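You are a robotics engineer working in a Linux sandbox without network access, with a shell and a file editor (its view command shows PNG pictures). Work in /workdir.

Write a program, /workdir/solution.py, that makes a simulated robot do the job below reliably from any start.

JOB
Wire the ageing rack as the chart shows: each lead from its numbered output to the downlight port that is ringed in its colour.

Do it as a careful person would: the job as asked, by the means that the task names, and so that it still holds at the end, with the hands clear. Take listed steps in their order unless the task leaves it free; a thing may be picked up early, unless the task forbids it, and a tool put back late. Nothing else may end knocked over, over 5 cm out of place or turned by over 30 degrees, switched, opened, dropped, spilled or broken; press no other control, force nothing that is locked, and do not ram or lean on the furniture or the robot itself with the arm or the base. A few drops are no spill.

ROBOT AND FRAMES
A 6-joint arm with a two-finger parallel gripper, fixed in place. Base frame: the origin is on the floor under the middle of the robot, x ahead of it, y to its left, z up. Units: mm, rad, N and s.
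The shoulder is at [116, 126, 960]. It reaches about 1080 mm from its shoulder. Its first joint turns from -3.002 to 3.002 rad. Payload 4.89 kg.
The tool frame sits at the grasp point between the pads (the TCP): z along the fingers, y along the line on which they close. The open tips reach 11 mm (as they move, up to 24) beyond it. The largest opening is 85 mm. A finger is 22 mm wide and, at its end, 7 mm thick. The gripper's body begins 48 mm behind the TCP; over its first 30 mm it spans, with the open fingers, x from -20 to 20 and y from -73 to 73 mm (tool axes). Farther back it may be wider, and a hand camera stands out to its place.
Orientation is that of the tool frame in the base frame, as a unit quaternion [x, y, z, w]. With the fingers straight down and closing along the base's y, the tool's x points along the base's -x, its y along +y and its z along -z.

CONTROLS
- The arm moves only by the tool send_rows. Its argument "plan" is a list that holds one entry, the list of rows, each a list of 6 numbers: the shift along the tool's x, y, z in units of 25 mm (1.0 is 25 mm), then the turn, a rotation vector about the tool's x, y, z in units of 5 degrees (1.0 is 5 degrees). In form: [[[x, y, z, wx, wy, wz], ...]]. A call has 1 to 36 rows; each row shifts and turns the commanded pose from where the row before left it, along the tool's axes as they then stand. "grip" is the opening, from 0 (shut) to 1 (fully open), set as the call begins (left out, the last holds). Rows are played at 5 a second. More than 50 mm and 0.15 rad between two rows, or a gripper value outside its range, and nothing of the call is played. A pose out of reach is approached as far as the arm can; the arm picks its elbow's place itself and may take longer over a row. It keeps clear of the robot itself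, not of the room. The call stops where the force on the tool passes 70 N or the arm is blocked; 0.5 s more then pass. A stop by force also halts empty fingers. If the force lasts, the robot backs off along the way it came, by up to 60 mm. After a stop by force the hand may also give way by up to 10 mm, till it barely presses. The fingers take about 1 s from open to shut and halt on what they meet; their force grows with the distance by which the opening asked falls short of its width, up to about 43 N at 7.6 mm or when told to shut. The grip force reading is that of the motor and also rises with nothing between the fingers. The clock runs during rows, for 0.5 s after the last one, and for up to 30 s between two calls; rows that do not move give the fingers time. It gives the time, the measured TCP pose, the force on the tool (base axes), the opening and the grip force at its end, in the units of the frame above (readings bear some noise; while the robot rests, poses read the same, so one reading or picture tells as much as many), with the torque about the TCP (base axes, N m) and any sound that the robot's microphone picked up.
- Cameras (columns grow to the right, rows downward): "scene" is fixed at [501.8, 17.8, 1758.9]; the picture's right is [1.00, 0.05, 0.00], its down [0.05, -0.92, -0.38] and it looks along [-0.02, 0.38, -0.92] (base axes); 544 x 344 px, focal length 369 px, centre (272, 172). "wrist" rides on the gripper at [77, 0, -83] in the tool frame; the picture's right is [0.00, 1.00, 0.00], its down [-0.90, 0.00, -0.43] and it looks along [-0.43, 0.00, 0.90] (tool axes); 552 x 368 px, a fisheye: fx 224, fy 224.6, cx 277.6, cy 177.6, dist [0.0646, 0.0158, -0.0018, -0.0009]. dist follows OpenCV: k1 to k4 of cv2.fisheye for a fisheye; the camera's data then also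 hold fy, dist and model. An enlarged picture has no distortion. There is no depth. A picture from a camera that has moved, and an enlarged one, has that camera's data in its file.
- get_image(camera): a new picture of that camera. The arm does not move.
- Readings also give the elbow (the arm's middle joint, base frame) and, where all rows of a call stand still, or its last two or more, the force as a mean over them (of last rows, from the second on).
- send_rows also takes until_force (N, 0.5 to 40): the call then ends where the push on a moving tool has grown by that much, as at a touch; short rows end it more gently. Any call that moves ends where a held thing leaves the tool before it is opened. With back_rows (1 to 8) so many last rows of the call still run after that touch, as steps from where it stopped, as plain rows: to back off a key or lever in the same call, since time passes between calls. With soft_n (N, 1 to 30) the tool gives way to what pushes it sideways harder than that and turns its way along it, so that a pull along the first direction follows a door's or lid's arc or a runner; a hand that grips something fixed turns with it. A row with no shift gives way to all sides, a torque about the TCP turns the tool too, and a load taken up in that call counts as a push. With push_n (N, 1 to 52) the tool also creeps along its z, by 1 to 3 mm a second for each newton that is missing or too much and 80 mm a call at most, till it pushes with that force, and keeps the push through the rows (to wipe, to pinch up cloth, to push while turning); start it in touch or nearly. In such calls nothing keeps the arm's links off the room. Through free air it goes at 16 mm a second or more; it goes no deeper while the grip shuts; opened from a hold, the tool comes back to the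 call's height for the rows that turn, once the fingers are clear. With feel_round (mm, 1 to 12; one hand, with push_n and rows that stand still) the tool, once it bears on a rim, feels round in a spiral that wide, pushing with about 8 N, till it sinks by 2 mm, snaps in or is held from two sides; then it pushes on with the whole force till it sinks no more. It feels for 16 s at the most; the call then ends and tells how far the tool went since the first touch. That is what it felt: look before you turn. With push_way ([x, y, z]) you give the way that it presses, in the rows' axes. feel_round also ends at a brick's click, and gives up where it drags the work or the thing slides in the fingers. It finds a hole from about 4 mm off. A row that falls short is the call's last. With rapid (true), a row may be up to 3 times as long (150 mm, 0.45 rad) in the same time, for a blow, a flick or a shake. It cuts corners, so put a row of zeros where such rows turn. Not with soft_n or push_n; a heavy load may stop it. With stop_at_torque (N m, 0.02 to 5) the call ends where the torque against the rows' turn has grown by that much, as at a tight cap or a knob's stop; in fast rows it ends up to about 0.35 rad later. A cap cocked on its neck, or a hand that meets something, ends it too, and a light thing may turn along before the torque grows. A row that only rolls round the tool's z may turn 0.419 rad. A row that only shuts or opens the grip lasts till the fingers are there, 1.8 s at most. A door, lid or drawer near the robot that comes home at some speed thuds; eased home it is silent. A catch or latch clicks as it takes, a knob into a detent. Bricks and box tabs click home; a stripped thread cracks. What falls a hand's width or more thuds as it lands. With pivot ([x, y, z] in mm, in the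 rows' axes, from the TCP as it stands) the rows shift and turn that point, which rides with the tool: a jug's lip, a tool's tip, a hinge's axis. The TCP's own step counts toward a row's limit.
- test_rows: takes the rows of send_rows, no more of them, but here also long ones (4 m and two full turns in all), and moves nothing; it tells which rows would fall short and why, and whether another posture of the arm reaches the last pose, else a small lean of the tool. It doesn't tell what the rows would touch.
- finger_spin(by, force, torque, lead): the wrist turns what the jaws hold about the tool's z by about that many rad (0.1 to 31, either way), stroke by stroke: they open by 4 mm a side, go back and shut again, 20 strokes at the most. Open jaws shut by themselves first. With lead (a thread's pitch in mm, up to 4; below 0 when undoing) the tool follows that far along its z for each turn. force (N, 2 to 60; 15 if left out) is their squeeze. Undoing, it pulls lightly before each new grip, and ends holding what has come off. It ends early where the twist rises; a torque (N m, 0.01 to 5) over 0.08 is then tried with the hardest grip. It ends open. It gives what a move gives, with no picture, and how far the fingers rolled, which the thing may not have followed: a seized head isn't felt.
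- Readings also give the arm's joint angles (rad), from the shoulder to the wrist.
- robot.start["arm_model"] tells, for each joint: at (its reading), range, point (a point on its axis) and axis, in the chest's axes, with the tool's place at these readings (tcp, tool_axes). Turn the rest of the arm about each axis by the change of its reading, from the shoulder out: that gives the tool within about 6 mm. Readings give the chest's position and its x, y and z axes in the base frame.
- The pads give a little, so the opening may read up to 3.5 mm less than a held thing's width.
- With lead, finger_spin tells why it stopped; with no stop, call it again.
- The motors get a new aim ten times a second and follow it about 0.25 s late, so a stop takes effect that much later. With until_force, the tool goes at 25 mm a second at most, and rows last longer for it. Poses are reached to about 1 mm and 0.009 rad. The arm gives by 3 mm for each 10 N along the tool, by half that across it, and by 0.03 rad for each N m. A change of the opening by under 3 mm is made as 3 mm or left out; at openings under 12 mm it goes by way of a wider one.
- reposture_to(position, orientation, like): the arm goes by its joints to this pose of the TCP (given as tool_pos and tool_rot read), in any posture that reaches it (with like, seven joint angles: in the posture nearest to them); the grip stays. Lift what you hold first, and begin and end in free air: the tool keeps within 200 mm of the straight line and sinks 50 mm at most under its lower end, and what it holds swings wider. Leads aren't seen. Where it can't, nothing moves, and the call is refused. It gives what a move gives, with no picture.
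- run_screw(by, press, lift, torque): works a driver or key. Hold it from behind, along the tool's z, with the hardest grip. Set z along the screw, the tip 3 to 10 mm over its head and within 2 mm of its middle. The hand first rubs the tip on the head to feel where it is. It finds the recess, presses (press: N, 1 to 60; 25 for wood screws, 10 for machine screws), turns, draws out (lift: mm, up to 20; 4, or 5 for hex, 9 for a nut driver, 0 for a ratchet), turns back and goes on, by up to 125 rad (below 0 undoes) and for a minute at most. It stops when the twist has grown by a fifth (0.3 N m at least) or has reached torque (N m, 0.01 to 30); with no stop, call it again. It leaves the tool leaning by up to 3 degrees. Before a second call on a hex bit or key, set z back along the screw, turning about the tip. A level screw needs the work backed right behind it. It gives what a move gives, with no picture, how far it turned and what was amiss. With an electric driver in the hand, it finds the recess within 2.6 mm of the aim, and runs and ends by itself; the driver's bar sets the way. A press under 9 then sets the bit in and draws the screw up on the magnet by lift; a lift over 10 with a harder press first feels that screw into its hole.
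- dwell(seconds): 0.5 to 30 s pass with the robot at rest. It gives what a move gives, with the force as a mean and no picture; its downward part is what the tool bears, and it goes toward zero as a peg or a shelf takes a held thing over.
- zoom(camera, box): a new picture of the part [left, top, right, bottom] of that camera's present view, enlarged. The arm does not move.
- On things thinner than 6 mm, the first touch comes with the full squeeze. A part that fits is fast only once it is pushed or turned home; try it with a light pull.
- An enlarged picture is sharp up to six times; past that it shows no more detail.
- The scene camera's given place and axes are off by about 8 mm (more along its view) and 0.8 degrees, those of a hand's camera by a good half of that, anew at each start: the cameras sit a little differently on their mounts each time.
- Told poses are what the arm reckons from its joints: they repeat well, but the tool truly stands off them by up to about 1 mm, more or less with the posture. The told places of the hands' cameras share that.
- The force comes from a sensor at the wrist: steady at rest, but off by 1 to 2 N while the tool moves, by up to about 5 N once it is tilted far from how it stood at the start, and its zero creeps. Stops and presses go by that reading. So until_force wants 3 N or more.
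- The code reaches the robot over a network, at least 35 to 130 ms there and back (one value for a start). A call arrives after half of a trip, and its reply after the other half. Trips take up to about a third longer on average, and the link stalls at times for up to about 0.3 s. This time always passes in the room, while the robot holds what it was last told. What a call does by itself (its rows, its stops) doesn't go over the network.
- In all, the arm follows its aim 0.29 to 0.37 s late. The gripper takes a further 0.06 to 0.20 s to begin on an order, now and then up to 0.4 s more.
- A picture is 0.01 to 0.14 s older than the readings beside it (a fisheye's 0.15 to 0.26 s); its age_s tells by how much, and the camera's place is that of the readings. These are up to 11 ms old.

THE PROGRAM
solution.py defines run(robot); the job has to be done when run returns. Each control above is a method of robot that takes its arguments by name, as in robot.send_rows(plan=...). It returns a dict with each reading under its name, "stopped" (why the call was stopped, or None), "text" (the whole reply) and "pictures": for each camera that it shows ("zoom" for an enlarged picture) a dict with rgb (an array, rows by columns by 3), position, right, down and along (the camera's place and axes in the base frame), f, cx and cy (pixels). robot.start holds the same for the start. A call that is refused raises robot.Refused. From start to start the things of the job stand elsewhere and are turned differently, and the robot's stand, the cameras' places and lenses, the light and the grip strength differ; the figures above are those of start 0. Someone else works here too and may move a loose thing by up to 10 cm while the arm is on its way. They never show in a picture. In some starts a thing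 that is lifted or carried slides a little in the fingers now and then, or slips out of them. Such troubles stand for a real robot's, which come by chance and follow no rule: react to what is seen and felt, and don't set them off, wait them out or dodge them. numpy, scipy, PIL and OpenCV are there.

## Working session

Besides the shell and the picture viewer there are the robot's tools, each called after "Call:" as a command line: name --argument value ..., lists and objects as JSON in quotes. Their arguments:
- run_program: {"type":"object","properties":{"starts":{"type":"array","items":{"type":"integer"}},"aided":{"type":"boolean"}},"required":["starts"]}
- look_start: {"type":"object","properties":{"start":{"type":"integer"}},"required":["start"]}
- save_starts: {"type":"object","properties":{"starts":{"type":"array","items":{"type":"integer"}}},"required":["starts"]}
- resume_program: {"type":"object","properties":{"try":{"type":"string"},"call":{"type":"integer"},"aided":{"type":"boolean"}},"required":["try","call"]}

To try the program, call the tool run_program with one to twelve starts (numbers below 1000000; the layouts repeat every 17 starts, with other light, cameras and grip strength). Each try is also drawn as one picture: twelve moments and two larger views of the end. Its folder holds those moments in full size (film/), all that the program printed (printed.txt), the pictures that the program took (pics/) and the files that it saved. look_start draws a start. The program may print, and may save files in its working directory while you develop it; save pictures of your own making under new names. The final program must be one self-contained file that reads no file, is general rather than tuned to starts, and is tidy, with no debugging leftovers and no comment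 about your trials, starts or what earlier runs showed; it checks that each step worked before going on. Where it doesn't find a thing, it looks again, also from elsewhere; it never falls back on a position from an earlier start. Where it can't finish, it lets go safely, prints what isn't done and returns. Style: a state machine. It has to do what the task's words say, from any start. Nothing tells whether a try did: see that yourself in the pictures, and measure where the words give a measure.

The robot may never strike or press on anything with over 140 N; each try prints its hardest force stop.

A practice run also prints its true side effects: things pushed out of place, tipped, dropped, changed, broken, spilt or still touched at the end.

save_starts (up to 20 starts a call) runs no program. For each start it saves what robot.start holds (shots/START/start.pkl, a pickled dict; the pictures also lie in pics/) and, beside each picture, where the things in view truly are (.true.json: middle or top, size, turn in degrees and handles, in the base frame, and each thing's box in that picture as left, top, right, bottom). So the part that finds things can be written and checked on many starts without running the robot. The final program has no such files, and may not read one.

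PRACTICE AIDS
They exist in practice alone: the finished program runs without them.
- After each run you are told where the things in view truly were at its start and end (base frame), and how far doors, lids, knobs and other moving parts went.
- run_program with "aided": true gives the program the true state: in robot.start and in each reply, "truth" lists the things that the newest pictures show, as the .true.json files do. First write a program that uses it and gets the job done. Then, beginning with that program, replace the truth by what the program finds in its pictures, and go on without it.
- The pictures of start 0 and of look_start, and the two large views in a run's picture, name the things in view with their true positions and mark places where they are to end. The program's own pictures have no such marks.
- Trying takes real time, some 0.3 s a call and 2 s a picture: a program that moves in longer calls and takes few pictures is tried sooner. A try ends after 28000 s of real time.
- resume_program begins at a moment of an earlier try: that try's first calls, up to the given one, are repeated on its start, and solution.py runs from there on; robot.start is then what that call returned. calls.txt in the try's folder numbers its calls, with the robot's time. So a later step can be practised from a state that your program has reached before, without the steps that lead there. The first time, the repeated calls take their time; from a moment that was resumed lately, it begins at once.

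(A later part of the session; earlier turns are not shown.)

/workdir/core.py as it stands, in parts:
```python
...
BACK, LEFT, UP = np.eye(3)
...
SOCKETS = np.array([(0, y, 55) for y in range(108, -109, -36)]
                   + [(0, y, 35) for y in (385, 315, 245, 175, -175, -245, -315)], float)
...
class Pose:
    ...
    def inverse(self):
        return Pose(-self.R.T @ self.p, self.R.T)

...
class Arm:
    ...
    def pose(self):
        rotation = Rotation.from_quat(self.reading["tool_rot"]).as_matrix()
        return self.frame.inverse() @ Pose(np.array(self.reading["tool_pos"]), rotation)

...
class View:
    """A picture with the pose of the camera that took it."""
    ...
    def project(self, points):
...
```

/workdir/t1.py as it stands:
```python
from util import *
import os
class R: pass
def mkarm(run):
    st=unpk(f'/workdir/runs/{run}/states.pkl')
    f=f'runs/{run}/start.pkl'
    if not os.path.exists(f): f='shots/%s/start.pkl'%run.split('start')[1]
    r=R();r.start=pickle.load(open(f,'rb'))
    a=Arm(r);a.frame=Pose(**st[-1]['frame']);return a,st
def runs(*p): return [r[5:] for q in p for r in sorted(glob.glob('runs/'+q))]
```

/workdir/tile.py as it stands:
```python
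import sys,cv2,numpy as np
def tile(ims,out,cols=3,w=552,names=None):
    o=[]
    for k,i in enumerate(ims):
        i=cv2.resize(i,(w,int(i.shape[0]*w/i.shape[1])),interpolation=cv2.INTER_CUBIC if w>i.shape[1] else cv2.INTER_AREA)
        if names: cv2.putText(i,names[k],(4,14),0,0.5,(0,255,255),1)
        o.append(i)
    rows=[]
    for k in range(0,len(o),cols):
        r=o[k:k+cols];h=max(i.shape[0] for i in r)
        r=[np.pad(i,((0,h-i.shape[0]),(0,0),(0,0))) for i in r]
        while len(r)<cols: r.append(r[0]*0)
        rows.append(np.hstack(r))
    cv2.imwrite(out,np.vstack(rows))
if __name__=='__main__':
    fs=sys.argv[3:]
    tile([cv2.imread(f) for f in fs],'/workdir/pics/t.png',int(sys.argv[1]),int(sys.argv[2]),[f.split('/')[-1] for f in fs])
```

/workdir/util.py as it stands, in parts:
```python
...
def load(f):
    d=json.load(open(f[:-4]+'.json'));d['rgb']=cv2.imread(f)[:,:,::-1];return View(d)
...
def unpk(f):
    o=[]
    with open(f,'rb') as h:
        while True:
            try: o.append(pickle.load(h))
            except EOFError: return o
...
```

Call:
run_program --starts '[686,687,688,689,690,691,692,693,694,695,696,698]'

```text
start 686: the program ran to its end; ended at 1325 s after 615 calls; force stops 0; side effects: none; picture: runs/025_start686/film.png
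truly, at the start (base frame, mm): red lead middle [382.0, 486.0, 742.0]; red plug middle [443.0, 591.0, 746.0], turned -43.0 degrees; red plug middle [481.0, 556.0, 746.0], turned -43.0 degrees; yellow lead middle [318.0, 642.0, 743.0]; yellow plug middle [394.0, 736.0, 746.0], turned -51.0 degrees; yellow plug middle [427.0, 696.0, 746.0], turned -51.0 degrees; blue lead middle [556.0, 430.0, 743.0]; blue plug middle [623.0, 534.0, 746.0], turned -45.0 degrees; blue plug middle [657.0, 493.0, 746.0], turned -44.0 degrees; green lead middle [483.0, 504.0, 743.0]; green plug middle [566.0, 598.0, 746.0], turned -63.0 degrees; green plug middle [589.0, 552.0, 746.0], turned -63.0 degrees; black lead middle [663.0, 294.0, 743.0]; black plug middle [774.0, 343.0, 746.0], turned -79.0 degrees; black plug middle [784.0, 292.0, 746.0], turned -79.0 degrees; orange lead middle [613.0, 394.0, 744.0]
truly, at the end (base frame, mm): red lead middle [571.0, 753.0, 823.0]; red plug middle [459.0, 835.0, 788.0], turned 135.0 degrees; red plug middle [655.0, 639.0, 809.0], turned 137.0 degrees; yellow lead middle [640.0, 717.0, 822.0]; yellow plug middle [706.0, 588.0, 809.0], turned 136.0 degrees; yellow plug middle [509.0, 785.0, 788.0], turned 12.0 degrees; blue lead middle [650.0, 728.0, 830.0]; blue plug middle [681.0, 614.0, 809.0], turned -41.0 degrees; blue plug middle [559.0, 736.0, 789.0], turned 99.0 degrees; green lead middle [727.0, 632.0, 830.0]; green plug middle [783.0, 512.0, 808.0], turned 134.0 degrees; green plug middle [609.0, 686.0, 789.0], turned -58.0 degrees; black lead middle [818.0, 493.0, 825.0]; black plug middle [732.0, 562.0, 809.0], turned 108.0 degrees; black plug middle [856.0, 439.0, 789.0], turned 137.0 degrees; orange lead middle [823.0, 455.0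, 832.0]

start 687: the program ran to its end; ended at 1264 s after 602 calls; force stops 0; side effects: none; picture: runs/025_start687/film.png
truly, at the start (base frame, mm): red lead middle [377.0, 494.0, 743.0]; red plug middle [387.0, 618.0, 746.0], turned -15.0 degrees; red plug middle [433.0, 598.0, 746.0], turned -18.0 degrees; yellow lead middle [304.0, 614.0, 743.0]; yellow plug middle [329.0, 733.0, 746.0], turned -24.0 degrees; yellow plug middle [376.0, 711.0, 746.0], turned -24.0 degrees; blue lead middle [493.0, 352.0, 743.0]; blue plug middle [505.0, 472.0, 746.0], turned -21.0 degrees; blue plug middle [555.0, 456.0, 746.0], turned -18.0 degrees; green lead middle [444.0, 469.0, 744.0]; green plug middle [514.0, 569.0, 746.0], turned -48.0 degrees; green plug middle [549.0, 530.0, 746.0], turned -49.0 degrees; black lead middle [683.0, 210.0, 744.0]; black plug middle [705.0, 330.0, 746.0], turned -26.0 degrees; black plug middle [751.0, 307.0, 746.0], turned -26.0 degrees; orange lead middle [480.0, 287.0, 744.0]
truly, at the end (base frame, mm): red lead middle [479.0, 723.0, 830.0]; red plug middle [354.0, 799.0, 788.0], turned 153.0 degrees; red plug middle [550.0, 603.0, 808.0], turned -38.0 degrees; yellow lead middle [537.0, 684.0, 829.0]; yellow plug middle [600.0, 552.0, 808.0], turned 138.0 degrees; yellow plug middle [403.0, 750.0, 788.0], turned 41.0 degrees; blue lead middle [560.0, 681.0, 814.0]; blue plug middle [575.0, 578.0, 808.0], turned -124.0 degrees; blue plug middle [453.0, 700.0, 788.0], turned 129.0 degrees; green lead middle [634.0, 608.0, 839.0]; green plug middle [677.0, 476.0, 808.0], turned 136.0 degrees; green plug middle [502.0, 651.0, 788.0], turned 122.0 degrees; black lead middle [733.0, 496.0, 849.0]; black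 plug middle [626.0, 527.0, 808.0], turned 109.0 degrees; black plug middle [750.0, 403.0, 788.0], turned 46.0 degrees; orange lead middle [748.0, 438.0, 818.0]

start 688: the program ran to its end; ended at 1267 s after 597 calls; force stops 0; side effects: none; picture: runs/025_start688/film.png
truly, at the start (base frame, mm): red lead middle [347.0, 680.0, 743.0]; red plug middle [420.0, 780.0, 746.0], turned -44.0 degrees; red plug middle [447.0, 742.0, 746.0], turned -47.0 degrees; yellow lead middle [172.0, 733.0, 743.0]; yellow plug middle [254.0, 822.0, 746.0], turned -55.0 degrees; yellow plug middle [284.0, 780.0, 746.0], turned -55.0 degrees; blue lead middle [487.0, 516.0, 744.0]; blue plug middle [557.0, 615.0, 746.0], turned -47.0 degrees; blue plug middle [591.0, 578.0, 746.0], turned -51.0 degrees; green lead middle [428.0, 621.0, 744.0]; green plug middle [511.0, 709.0, 746.0], turned 140.0 degrees; green plug middle [531.0, 668.0, 746.0], turned 108.0 degrees; black lead middle [622.0, 328.0, 743.0]; black plug middle [697.0, 416.0, 746.0], turned -43.0 degrees; black plug middle [735.0, 381.0, 746.0], turned -43.0 degrees; orange lead middle [513.0, 457.0, 743.0]
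truly, at the end (base frame, mm): red lead middle [471.0, 866.0, 830.0]; red plug middle [549.0, 745.0, 808.0], turned -27.0 degrees; red plug middle [354.0, 940.0, 788.0], turned 135.0 degrees; yellow lead middle [498.0, 794.0, 819.0]; yellow plug middle [403.0, 892.0, 789.0], turned 155.0 degrees; yellow plug middle [600.0, 694.0, 808.0], turned 148.0 degrees; blue lead middle [558.0, 827.0, 832.0]; blue plug middle [575.0, 719.0, 808.0], turned 148.0 degrees; blue plug middle [453.0, 842.0, 788.0], turned 39.0 degrees; green lead middle [607.0, 738.0, 834.0]; green plug middle [677.0, 617.0, 808.0], turned -41.0 degrees; green plug middle [502.0, 792.0, 788.0], turned 11.0 degrees; black lead middle [735.0, 646.0, 822.0]; black plug middle [750.0, 545.0, 788.0], turned -134.0 degrees; black plug middle [626.0, 668.0, 808.0], turned 121.0 degrees; orange lead middle [714.0, 547.0, 799.0]

start 689: the program ran to its end; ended at 1312 s after 607 calls; force stops 0; side effects: none; picture: runs/025_start689/film.png
truly, at the start (base frame, mm): red lead middle [433.0, 422.0, 743.0]; red plug middle [445.0, 544.0, 746.0], turned -16.0 degrees; red plug middle [496.0, 525.0, 746.0], turned -16.0 degrees; yellow lead middle [259.0, 475.0, 742.0]; yellow plug middle [326.0, 576.0, 746.0], turned -46.0 degrees; yellow plug middle [362.0, 538.0, 746.0], turned -46.0 degrees; blue lead middle [492.0, 316.0, 743.0]; blue plug middle [587.0, 393.0, 746.0], turned -63.0 degrees; blue plug middle [610.0, 347.0, 746.0], turned -63.0 degrees; green lead middle [445.0, 375.0, 744.0]; green plug middle [515.0, 475.0, 746.0], turned -49.0 degrees; green plug middle [550.0, 435.0, 746.0], turned -50.0 degrees; black lead middle [777.0, 121.0, 745.0]; black plug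 middle [768.0, 239.0, 746.0], turned -12.0 degrees; black plug middle [822.0, 238.0, 746.0], turned -14.0 degrees; orange lead middle [608.0, 273.0, 743.0]
truly, at the end (base frame, mm): red lead middle [548.0, 658.0, 831.0]; red plug middle [620.0, 533.0, 808.0], turned -52.0 degrees; red plug middle [424.0, 728.0, 788.0], turned 132.0 degrees; yellow lead middle [570.0, 577.0, 824.0]; yellow plug middle [474.0, 679.0, 788.0], turned 166.0 degrees; yellow plug middle [671.0, 481.0, 808.0], turned 136.0 degrees; blue lead middle [640.0, 607.0, 819.0]; blue plug middle [646.0, 507.0, 808.0], turned 130.0 degrees; blue plug middle [523.0, 629.0, 788.0], turned 124.0 degrees; green lead middle [704.0, 531.0, 845.0]; green plug middle [748.0, 405.0, 808.0], turned 141.0 degrees; green plug middle [573.0, 580.0, 788.0], turned 117.0 degrees; black lead middle [714.0, 404.0, 806.0]; black plug middle [696.0, 456.0, 808.0], turned 138.0 degrees; black plug middle [820.0, 332.0, 788.0], turned 140.0 degrees; orange lead middle [821.0, 367.0, 824.0]

start 690: the program ran to its end; ended at 1252 s after 588 calls; force stops 0; side effects: none; picture: runs/025_start690/film.png
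truly, at the start (base frame, mm): red lead middle [369.0, 521.0, 744.0]; red plug middle [363.0, 640.0, 746.0], turned -13.0 degrees; red plug middle [402.0, 638.0, 746.0], turned 0.0 degrees; yellow lead middle [304.0, 684.0, 743.0]; yellow plug middle [329.0, 802.0, 746.0], turned -24.0 degrees; yellow plug middle [376.0, 781.0, 746.0], turned -24.0 degrees; blue lead middle [551.0, 483.0, 743.0]; blue plug middle [595.0, 596.0, 746.0], turned -34.0 degrees; blue plug middle [639.0, 567.0, 746.0], turned -34.0 degrees; green lead middle [411.0, 570.0, 744.0]; green plug middle [489.0, 669.0, 746.0], turned -53.0 degrees; green plug middle [517.0, 621.0, 746.0], turned -45.0 degrees; black lead middle [517.0, 341.0, 742.0]; black plug middle [614.0, 417.0, 746.0], turned -64.0 degrees; black plug middle [634.0, 368.0, 746.0], turned -64.0 degrees; orange lead middle [597.0, 419.0, 743.0]
truly, at the end (base frame, mm): red lead middle [479.0, 801.0, 812.0]; red plug middle [389.0, 905.0, 788.0], turned 160.0 degrees; red plug middle [585.0, 709.0, 808.0], turned 147.0 degrees; yellow lead middle [570.0, 789.0, 824.0]; yellow plug middle [636.0, 659.0, 808.0], turned 141.0 degrees; yellow plug middle [438.0, 856.0, 788.0], turned 40.0 degrees; blue lead middle [576.0, 748.0, 829.0]; blue plug middle [487.0, 806.0, 788.0], turned 131.0 degrees; blue plug middle [610.0, 684.0, 808.0], turned 144.0 degrees; green lead middle [669.0, 708.0, 847.0]; green plug middle [712.0, 582.0, 808.0], turned 45.0 degrees; green plug middle [537.0, 757.0, 788.0], turned 126.0 degrees; black lead middle [764.0, 615.0, 825.0]; black plug middle [785.0, 509.0, 788.0], turned -69.0 degrees; black plug middle [661.0, 633.0, 808.0], turned 118.0 degrees; orange lead middle [843.0, 515.0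, 832.0]

start 691: the program ran to its end; ended at 1240 s after 574 calls; force stops 0; side effects: none; picture: runs/025_start691/film.png
truly, at the start (base frame, mm): red lead middle [404.0, 493.0, 743.0]; red plug middle [448.0, 607.0, 746.0], turned -33.0 degrees; red plug middle [491.0, 578.0, 746.0], turned -33.0 degrees; yellow lead middle [279.0, 645.0, 743.0]; yellow plug middle [335.0, 753.0, 746.0], turned -40.0 degrees; yellow plug middle [375.0, 719.0, 746.0], turned -40.0 degrees; blue lead middle [534.0, 397.0, 743.0]; blue plug middle [603.0, 497.0, 746.0], turned -47.0 degrees; blue plug middle [639.0, 459.0, 746.0], turned -47.0 degrees; green lead middle [437.0, 424.0, 743.0]; green plug middle [504.0, 527.0, 746.0], turned -46.0 degrees; green plug middle [540.0, 489.0, 746.0], turned -46.0 degrees; black lead middle [599.0, 234.0, 743.0]; black plug middle [664.0, 337.0, 746.0], turned -45.0 degrees; black plug middle [701.0, 300.0, 746.0], turned -44.0 degrees; orange lead middle [684.0, 271.0, 743.0]
truly, at the end (base frame, mm): red lead middle [547.0, 728.0, 828.0]; red plug middle [620.0, 604.0, 809.0], turned -60.0 degrees; red plug middle [424.0, 799.0, 788.0], turned 135.0 degrees; yellow lead middle [566.0, 640.0, 814.0]; yellow plug middle [474.0, 749.0, 788.0], turned 140.0 degrees; yellow plug middle [671.0, 552.0, 808.0], turned 136.0 degrees; blue lead middle [614.0, 641.0, 823.0]; blue plug middle [523.0, 700.0, 788.0], turned 126.0 degrees; blue plug middle [646.0, 578.0, 808.0], turned 137.0 degrees; green lead middle [687.0, 596.0, 841.0]; green plug middle [747.0, 476.0, 808.0], turned -133.0 degrees; green plug middle [573.0, 651.0, 788.0], turned 120.0 degrees; black lead middle [801.0, 519.0, 815.0];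 black plug middle [820.0, 403.0, 788.0], turned 135.0 degrees; black plug middle [697.0, 527.0, 808.0], turned 136.0 degrees; orange lead middle [835.0, 441.0, 801.0]

start 692: the program ran to its end; ended at 1276 s after 574 calls; force stops 0; side effects: none; picture: runs/025_start692/film.png
truly, at the start (base frame, mm): red lead middle [332.0, 470.0, 743.0]; red plug middle [381.0, 581.0, 746.0], turned -36.0 degrees; red plug middle [423.0, 550.0, 746.0], turned -36.0 degrees; yellow lead middle [274.0, 564.0, 743.0]; yellow plug middle [320.0, 676.0, 746.0], turned -35.0 degrees; yellow plug middle [363.0, 646.0, 746.0], turned -35.0 degrees; blue lead middle [425.0, 316.0, 744.0]; blue plug middle [525.0, 381.0, 746.0], turned -67.0 degrees; blue plug middle [546.0, 336.0, 746.0], turned -69.0 degrees; green lead middle [396.0, 385.0, 744.0]; green plug middle [452.0, 493.0, 746.0], turned -39.0 degrees; green plug middle [492.0, 459.0, 746.0], turned -41.0 degrees; black lead middle [695.0, 134.0, 743.0]; black plug middle [737.0, 248.0, 746.0], turned -32.0 degrees; black plug middle [781.0, 221.0, 746.0], turned -32.0 degrees; orange lead middle [505.0, 245.0, 743.0]
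truly, at the end (base frame, mm): red lead middle [476.0, 656.0, 827.0]; red plug middle [549.0, 533.0, 808.0], turned -42.0 degrees; red plug middle [354.0, 728.0, 789.0], turned 134.0 degrees; yellow lead middle [537.0, 617.0, 830.0]; yellow plug middle [600.0, 482.0, 808.0], turned 136.0 degrees; yellow plug middle [403.0, 679.0, 788.0], turned 132.0 degrees; blue lead middle [560.0, 612.0, 830.0]; blue plug middle [453.0, 629.0, 788.0], turned 131.0 degrees; blue plug middle [575.0, 507.0, 808.0], turned 135.0 degrees; green lead middle [604.0, 526.0, 835.0]; green plug middle [502.0, 580.0, 788.0], turned -149.0 degrees; green plug middle [677.0, 405.0, 808.0], turned 136.0 degrees; black lead middle [716.0, 388.0, 835.0]; black plug middle [626.0, 456.0, 808.0], turned 109.0 degrees; black plug middle [749.0, 332.0, 788.0], turned 130.0 degrees; orange lead middle [770.0, 365.0, 830.0]

start 693: the program ran to its end; ended at 1294 s after 585 calls; force stops 0; side effects: none; picture: runs/025_start693/film.png
truly, at the start (base frame, mm): red lead middle [267.0, 571.0, 743.0]; red plug middle [276.0, 693.0, 746.0], turned -17.0 degrees; red plug middle [326.0, 677.0, 746.0], turned -17.0 degrees; yellow lead middle [57.0, 690.0, 743.0]; yellow plug middle [161.0, 753.0, 746.0], turned -71.0 degrees; yellow plug middle [177.0, 704.0, 746.0], turned -71.0 degrees; blue lead middle [393.0, 351.0, 743.0]; blue plug middle [407.0, 471.0, 746.0], turned -19.0 degrees; blue plug middle [456.0, 454.0, 746.0], turned -19.0 degrees; green lead middle [337.0, 469.0, 743.0]; green plug middle [349.0, 590.0, 746.0], turned -18.0 degrees; green plug middle [398.0, 574.0, 746.0], turned -18.0 degrees; black lead middle [513.0, 279.0, 745.0]; black plug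 middle [619.0, 338.0, 746.0], turned -74.0 degrees; black plug middle [634.0, 288.0, 746.0], turned -73.0 degrees; orange lead middle [521.0, 276.0, 744.0]
truly, at the end (base frame, mm): red lead middle [353.0, 723.0, 813.0]; red plug middle [247.0, 835.0, 788.0], turned -155.0 degrees; red plug middle [443.0, 639.0, 808.0], turned 126.0 degrees; yellow lead middle [407.0, 709.0, 833.0]; yellow plug middle [297.0, 785.0, 788.0], turned -163.0 degrees; yellow plug middle [494.0, 588.0, 808.0], turned 145.0 degrees; blue lead middle [421.0, 729.0, 827.0]; blue plug middle [346.0, 736.0, 788.0], turned -139.0 degrees; blue plug middle [469.0, 613.0, 808.0], turned 147.0 degrees; green lead middle [491.0, 597.0, 824.0]; green plug middle [396.0, 686.0, 788.0], turned 130.0 degrees; green plug middle [571.0, 512.0, 808.0], turned 46.0 degrees; black lead middle [583.0, 496.0, 818.0]; black plug middle [643.0, 438.0, 788.0], turned 160.0 degrees; black plug middle [520.0, 562.0, 808.0], turned 142.0 degrees; orange lead middle [656.0, 457.0, 829.0]

start 694: the program ran to its end; ended at 1226 s after 576 calls; force stops 0; side effects: none; picture: runs/025_start694/film.png
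truly, at the start (base frame, mm): red lead middle [282.0, 415.0, 743.0]; red plug middle [317.0, 531.0, 746.0], turned -29.0 degrees; red plug middle [363.0, 506.0, 746.0], turned -29.0 degrees; yellow lead middle [141.0, 601.0, 743.0]; yellow plug middle [212.0, 699.0, 746.0], turned -48.0 degrees; yellow plug middle [247.0, 661.0, 746.0], turned -48.0 degrees; blue lead middle [399.0, 353.0, 743.0]; blue plug middle [469.0, 452.0, 746.0], turned -47.0 degrees; blue plug middle [504.0, 414.0, 746.0], turned -47.0 degrees; green lead middle [350.0, 461.0, 747.0]; green plug middle [423.0, 553.0, 746.0], turned -48.0 degrees; green plug middle [458.0, 514.0, 746.0], turned -48.0 degrees; black lead middle [558.0, 270.0, 743.0]; black plug middle [638.0, 361.0, 746.0], turned -54.0 degrees; black plug middle [669.0, 319.0, 746.0], turned -54.0 degrees; orange lead middle [481.0, 348.0, 743.0]
truly, at the end (base frame, mm): red lead middle [382.0, 705.0, 818.0]; red plug middle [283.0, 799.0, 788.0], turned 135.0 degrees; red plug middle [479.0, 603.0, 808.0], turned 143.0 degrees; yellow lead middle [439.0, 667.0, 832.0]; yellow plug middle [333.0, 750.0, 788.0], turned 159.0 degrees; yellow plug middle [530.0, 552.0, 809.0], turned 141.0 degrees; blue lead middle [444.0, 669.0, 823.0]; blue plug middle [382.0, 700.0, 788.0], turned 138.0 degrees; blue plug middle [504.0, 578.0, 808.0], turned 144.0 degrees; green lead middle [566.0, 594.0, 830.0]; green plug middle [606.0, 476.0, 808.0], turned 135.0 degrees; green plug middle [431.0, 651.0, 788.0], turned 129.0 degrees; black lead middle [661.0, 508.0, 817.0]; black plug middle [555.0, 527.0, 808.0], turned 115.0 degrees; black plug middle [679.0, 403.0, 789.0], turned 135.0 degrees; orange lead middle [717.0, 425.0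, 816.0]

start 695: the program ran to its end; ended at 1257 s after 573 calls; force stops 0; side effects: none; picture: runs/025_start695/film.png
truly, at the start (base frame, mm): red lead middle [288.0, 654.0, 743.0]; red plug middle [344.0, 762.0, 746.0], turned -40.0 degrees; red plug middle [384.0, 728.0, 746.0], turned -40.0 degrees; yellow lead middle [221.0, 710.0, 743.0]; yellow plug middle [272.0, 820.0, 746.0], turned -37.0 degrees; yellow plug middle [314.0, 789.0, 746.0], turned -37.0 degrees; blue lead middle [442.0, 443.0, 745.0]; blue plug middle [475.0, 562.0, 746.0], turned -25.0 degrees; blue plug middle [517.0, 536.0, 746.0], turned -24.0 degrees; green lead middle [357.0, 595.0, 743.0]; green plug middle [433.0, 690.0, 746.0], turned -51.0 degrees; green plug middle [466.0, 650.0, 746.0], turned -51.0 degrees; black lead middle [534.0, 310.0, 743.0]; black plug middle [615.0, 401.0, 746.0], turned -54.0 degrees; black plug middle [645.0, 359.0, 746.0], turned -54.0 degrees; orange lead middle [467.0, 422.0, 743.0]
truly, at the end (base frame, mm): red lead middle [424.0, 796.0, 814.0]; red plug middle [318.0, 905.0, 788.0], turned -163.0 degrees; red plug middle [514.0, 709.0, 808.0], turned 125.0 degrees; yellow lead middle [500.0, 793.0, 847.0]; yellow plug middle [565.0, 658.0, 808.0], turned 144.0 degrees; yellow plug middle [368.0, 856.0, 788.0], turned 72.0 degrees; blue lead middle [508.0, 750.0, 824.0]; blue plug middle [417.0, 806.0, 788.0], turned 135.0 degrees; blue plug middle [540.0, 684.0, 808.0], turned 146.0 degrees; green lead middle [572.0, 705.0, 835.0]; green plug middle [467.0, 757.0, 788.0], turned -163.0 degrees; green plug middle [641.0, 582.0, 808.0], turned 138.0 degrees; black lead middle [694.0, 616.0, 824.0];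 black plug middle [714.0, 509.0, 788.0], turned -72.0 degrees; black plug middle [591.0, 633.0, 808.0], turned 120.0 degrees; orange lead middle [744.0, 551.0, 824.0]

start 696: the program ran to its end; ended at 1251 s after 566 calls; force stops 0; side effects: none; picture: runs/025_start696/film.png
truly, at the start (base frame, mm): red lead middle [299.0, 456.0, 743.0]; red plug middle [353.0, 567.0, 746.0], turned -37.0 degrees; red plug middle [392.0, 532.0, 746.0], turned -40.0 degrees; yellow lead middle [184.0, 671.0, 743.0]; yellow plug middle [229.0, 784.0, 746.0], turned -34.0 degrees; yellow plug middle [272.0, 755.0, 746.0], turned -34.0 degrees; blue lead middle [455.0, 422.0, 743.0]; blue plug middle [517.0, 527.0, 746.0], turned -43.0 degrees; blue plug middle [555.0, 491.0, 746.0], turned -43.0 degrees; green lead middle [382.0, 498.0, 743.0]; green plug middle [424.0, 611.0, 746.0], turned -33.0 degrees; green plug middle [468.0, 584.0, 746.0], turned -33.0 degrees; black lead middle [614.0, 215.0, 743.0]; black plug middle [631.0, 335.0, 746.0], turned -20.0 degrees; black plug middle [680.0, 317.0, 746.0], turned -20.0 degrees; orange lead middle [505.0, 339.0, 743.0]
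truly, at the end (base frame, mm): red lead middle [445.0, 761.0, 829.0]; red plug middle [514.0, 639.0, 809.0], turned 148.0 degrees; red plug middle [319.0, 835.0, 788.0], turned -45.0 degrees; yellow lead middle [461.0, 680.0, 814.0]; yellow plug middle [368.0, 785.0, 789.0], turned 138.0 degrees; yellow plug middle [565.0, 588.0, 808.0], turned 142.0 degrees; blue lead middle [481.0, 710.0, 821.0]; blue plug middle [417.0, 736.0, 788.0], turned 154.0 degrees; blue plug middle [540.0, 613.0, 808.0], turned 144.0 degrees; green lead middle [573.0, 635.0, 835.0]; green plug middle [467.0, 686.0, 789.0], turned -144.0 degrees; green plug middle [642.0, 511.0, 808.0], turned 135.0 degrees; black lead middle [696.0, 507.0, 837.0]; black plug middle [590.0, 562.0, 809.0], turned 113.0 degrees; black plug middle [714.0, 438.0, 788.0], turned 107.0 degrees; orange lead middle [737.0, 472.0, 829.0]

start 698: the program ran to its end; ended at 1252 s after 585 calls; force stops 0; side effects: none; picture: runs/025_start698/film.png
truly, at the start (base frame, mm): red lead middle [552.0, 327.0, 743.0]; red plug middle [674.0, 321.0, 746.0], turned -105.0 degrees; red plug middle [660.0, 271.0, 746.0], turned -105.0 degrees; yellow lead middle [597.0, 473.0, 743.0]; yellow plug middle [718.0, 472.0, 746.0], turned -103.0 degrees; yellow plug middle [706.0, 421.0, 746.0], turned -103.0 degrees; blue lead middle [620.0, 40.0, 743.0]; blue plug middle [727.0, 97.0, 746.0], turned -75.0 degrees; blue plug middle [741.0, 46.0, 746.0], turned -75.0 degrees; green lead middle [631.0, 238.0, 743.0]; green plug middle [755.0, 245.0, 746.0], turned -104.0 degrees; green plug middle [743.0, 195.0, 746.0], turned -104.0 degrees; black lead middle [599.0, -114.0, 743.0]; black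 plug middle [718.0, -92.0, 746.0], turned -91.0 degrees; black plug middle [717.0, -145.0, 746.0], turned -93.0 degrees; orange lead middle [565.0, -47.0, 744.0]
truly, at the end (base frame, mm): red lead middle [809.0, 312.0, 812.0]; red plug middle [815.0, 188.0, 808.0], turned 83.0 degrees; red plug middle [815.0, 465.0, 788.0], turned -22.0 degrees; yellow lead middle [863.0, 256.0, 845.0]; yellow plug middle [815.0, 116.0, 808.0], turned 100.0 degrees; yellow plug middle [815.0, 395.0, 788.0], turned 2.0 degrees; blue lead middle [839.0, 222.0, 826.0]; blue plug middle [815.0, 325.0, 788.0], turned 88.0 degrees; blue plug middle [815.0, 152.0, 808.0], turned 96.0 degrees; green lead middle [852.0, 146.0, 834.0]; green plug middle [815.0, 255.0, 788.0], turned 155.0 degrees; green plug middle [815.0, 8.0, 808.0], turned 93.0 degrees; black lead middle [856.0, -34.0, 834.0]; black plug middle [815.0, 80.0, 808.0], turned 75.0 degrees; black plug middle [815.0, -95.0, 788.0], turned 62.0 degrees; orange lead middle [856.0, -110.0, 821.0]
```

```bash
cd /workdir && md5sum solution.py runs/025_start686/solution.py; cat runs/025_*/printed.txt | wc -c; ls runs/025_start686/pics | wc -l; python - <<'E'
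import cv2,glob,json,numpy as np
from tile import tile
ims=[];names=[]
for r in sorted(glob.glob('runs/025_*')):
    ims.append(cv2.imread(r+'/film.png')[660:920,660:1270]);names.append(r[-3:])
tile(ims,'pics/ends.png',3,610,names)
E
```

```text
2858c79e088e917a72a8576a409caecc  solution.py
2858c79e088e917a72a8576a409caecc  runs/025_start686/solution.py
0
288
```

View /workdir/pics/ends.png

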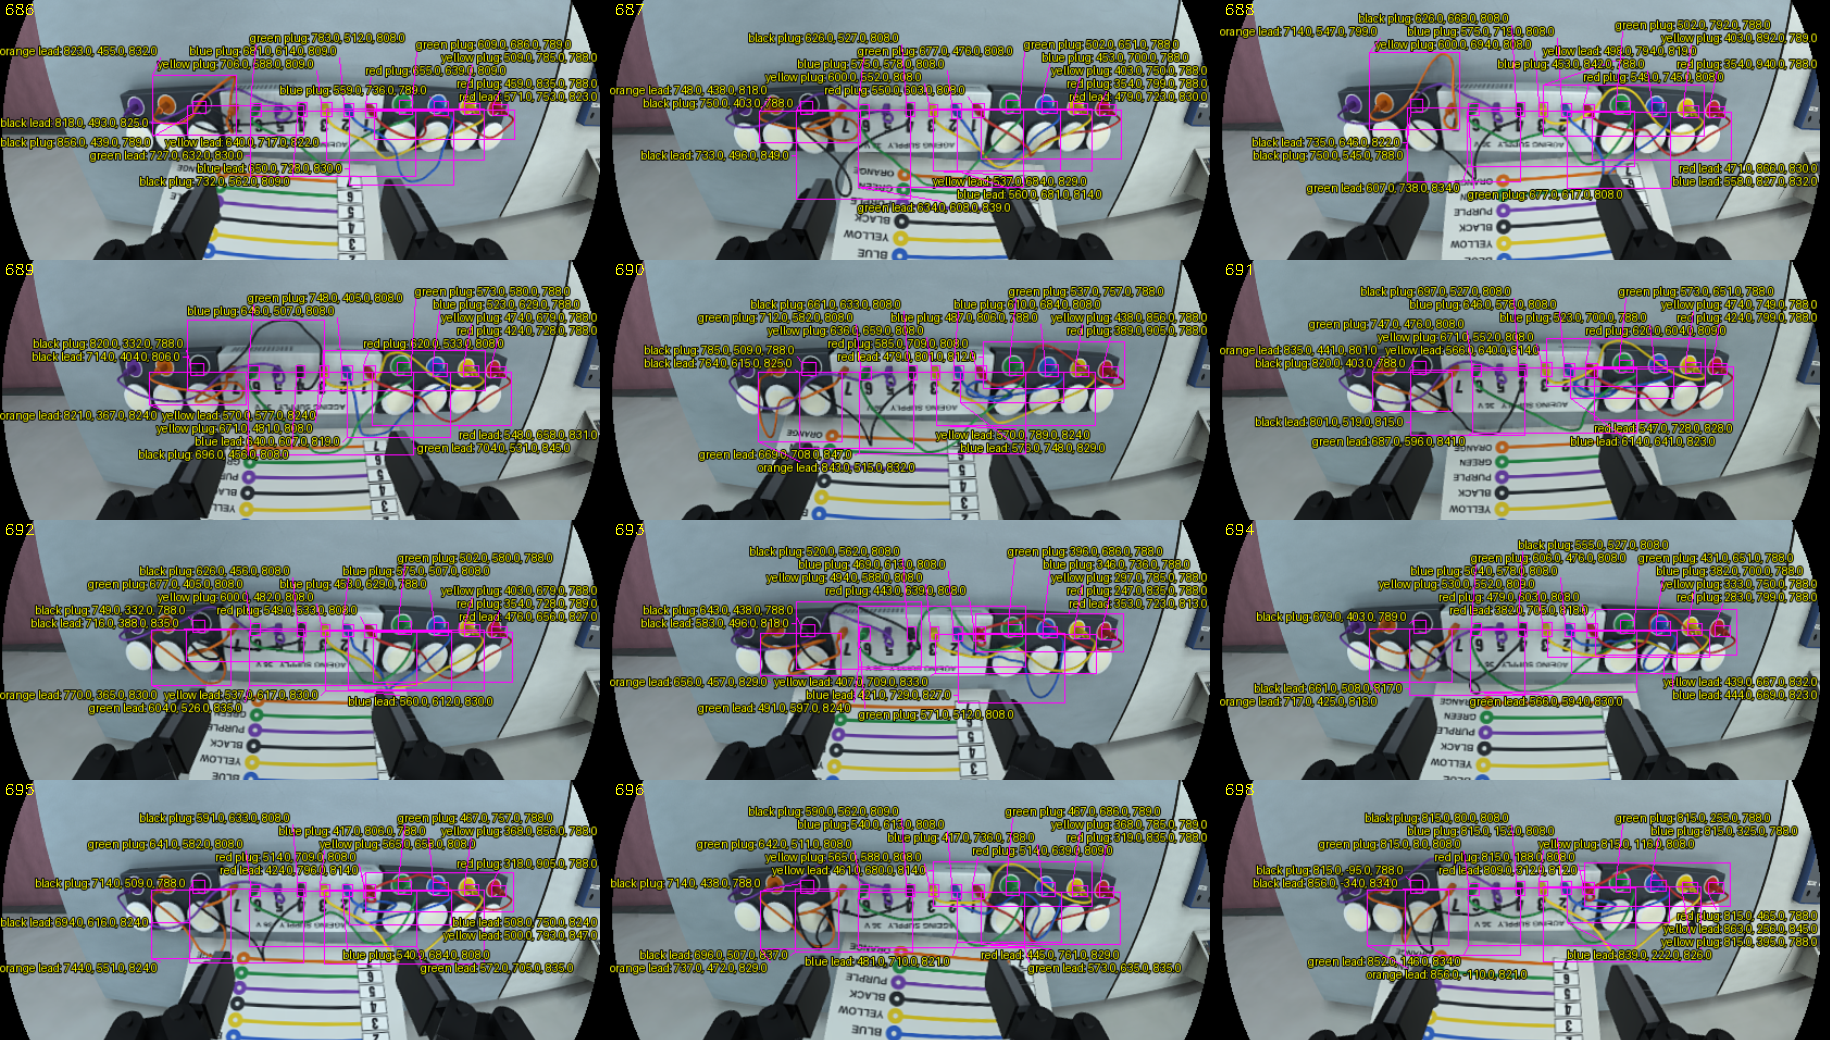

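```bash
cd /workdir && cat > t8.py <<'E'
from t1 import *
import json
frames={}
for r in runs('018_*','016_*','024_*'):
    frames.setdefault(int(r.split('start')[1])%17,Pose(**unpk(f'runs/{r}/states.pkl')[-1]['frame']))
ims=[];names=[]
for r in runs('025_*'):
    F=frames[int(r[-3:])%17];last={}
    for f in sorted(glob.glob(f'runs/{r}/pics/*_zoom.json'))[-40:]:
        d=json.load(open(f));d['rgb']=cv2.imread(f[:-4]+'png')
        v=View(d);v.pose=F.inverse()@v.told
        if not 90<v.pose.p[2]<140: continue
        off=np.linalg.norm(v.project(SOCKETS+15*UP)-276,axis=1)
        if off.min()<90: last[int(off.argmin())]=v
    print(r,len(last),end='; ')
    for s in (4,6,12,13):
        c=last[s].project(SOCKETS[s]+12*UP)
        ims.append(cv2.getRectSubPix(last[s].rgb,(300,400),tuple(map(float,c)))[::-1,::-1].copy());names.append('%s s%d'%(r[-3:],s))
tile(ims,'pics/flush.png',12,160,names)
E
python t8.py
```

```text
025_start686 14; 025_start687 14; 025_start688 14; 025_start689 14; 025_start690 14; 025_start691 14; 025_start692 14; 025_start693 14; 025_start694 14; 025_start695 14; 025_start696 14; 025_start698 14; 
```

View /workdir/pics/flush.png

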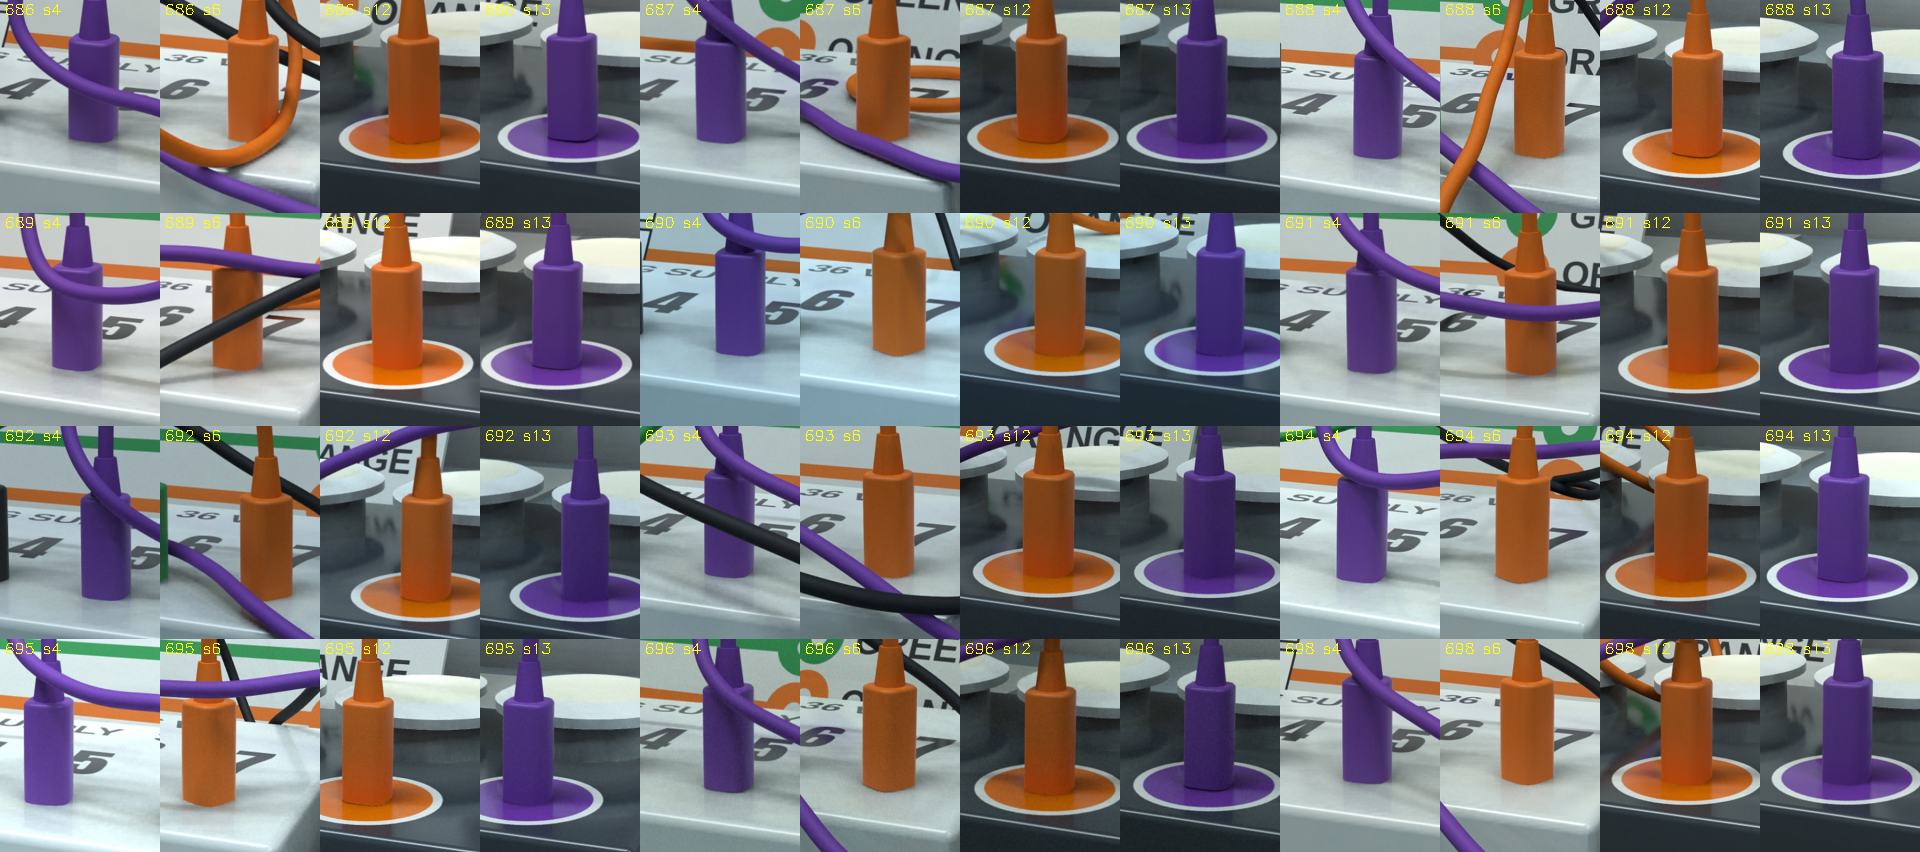

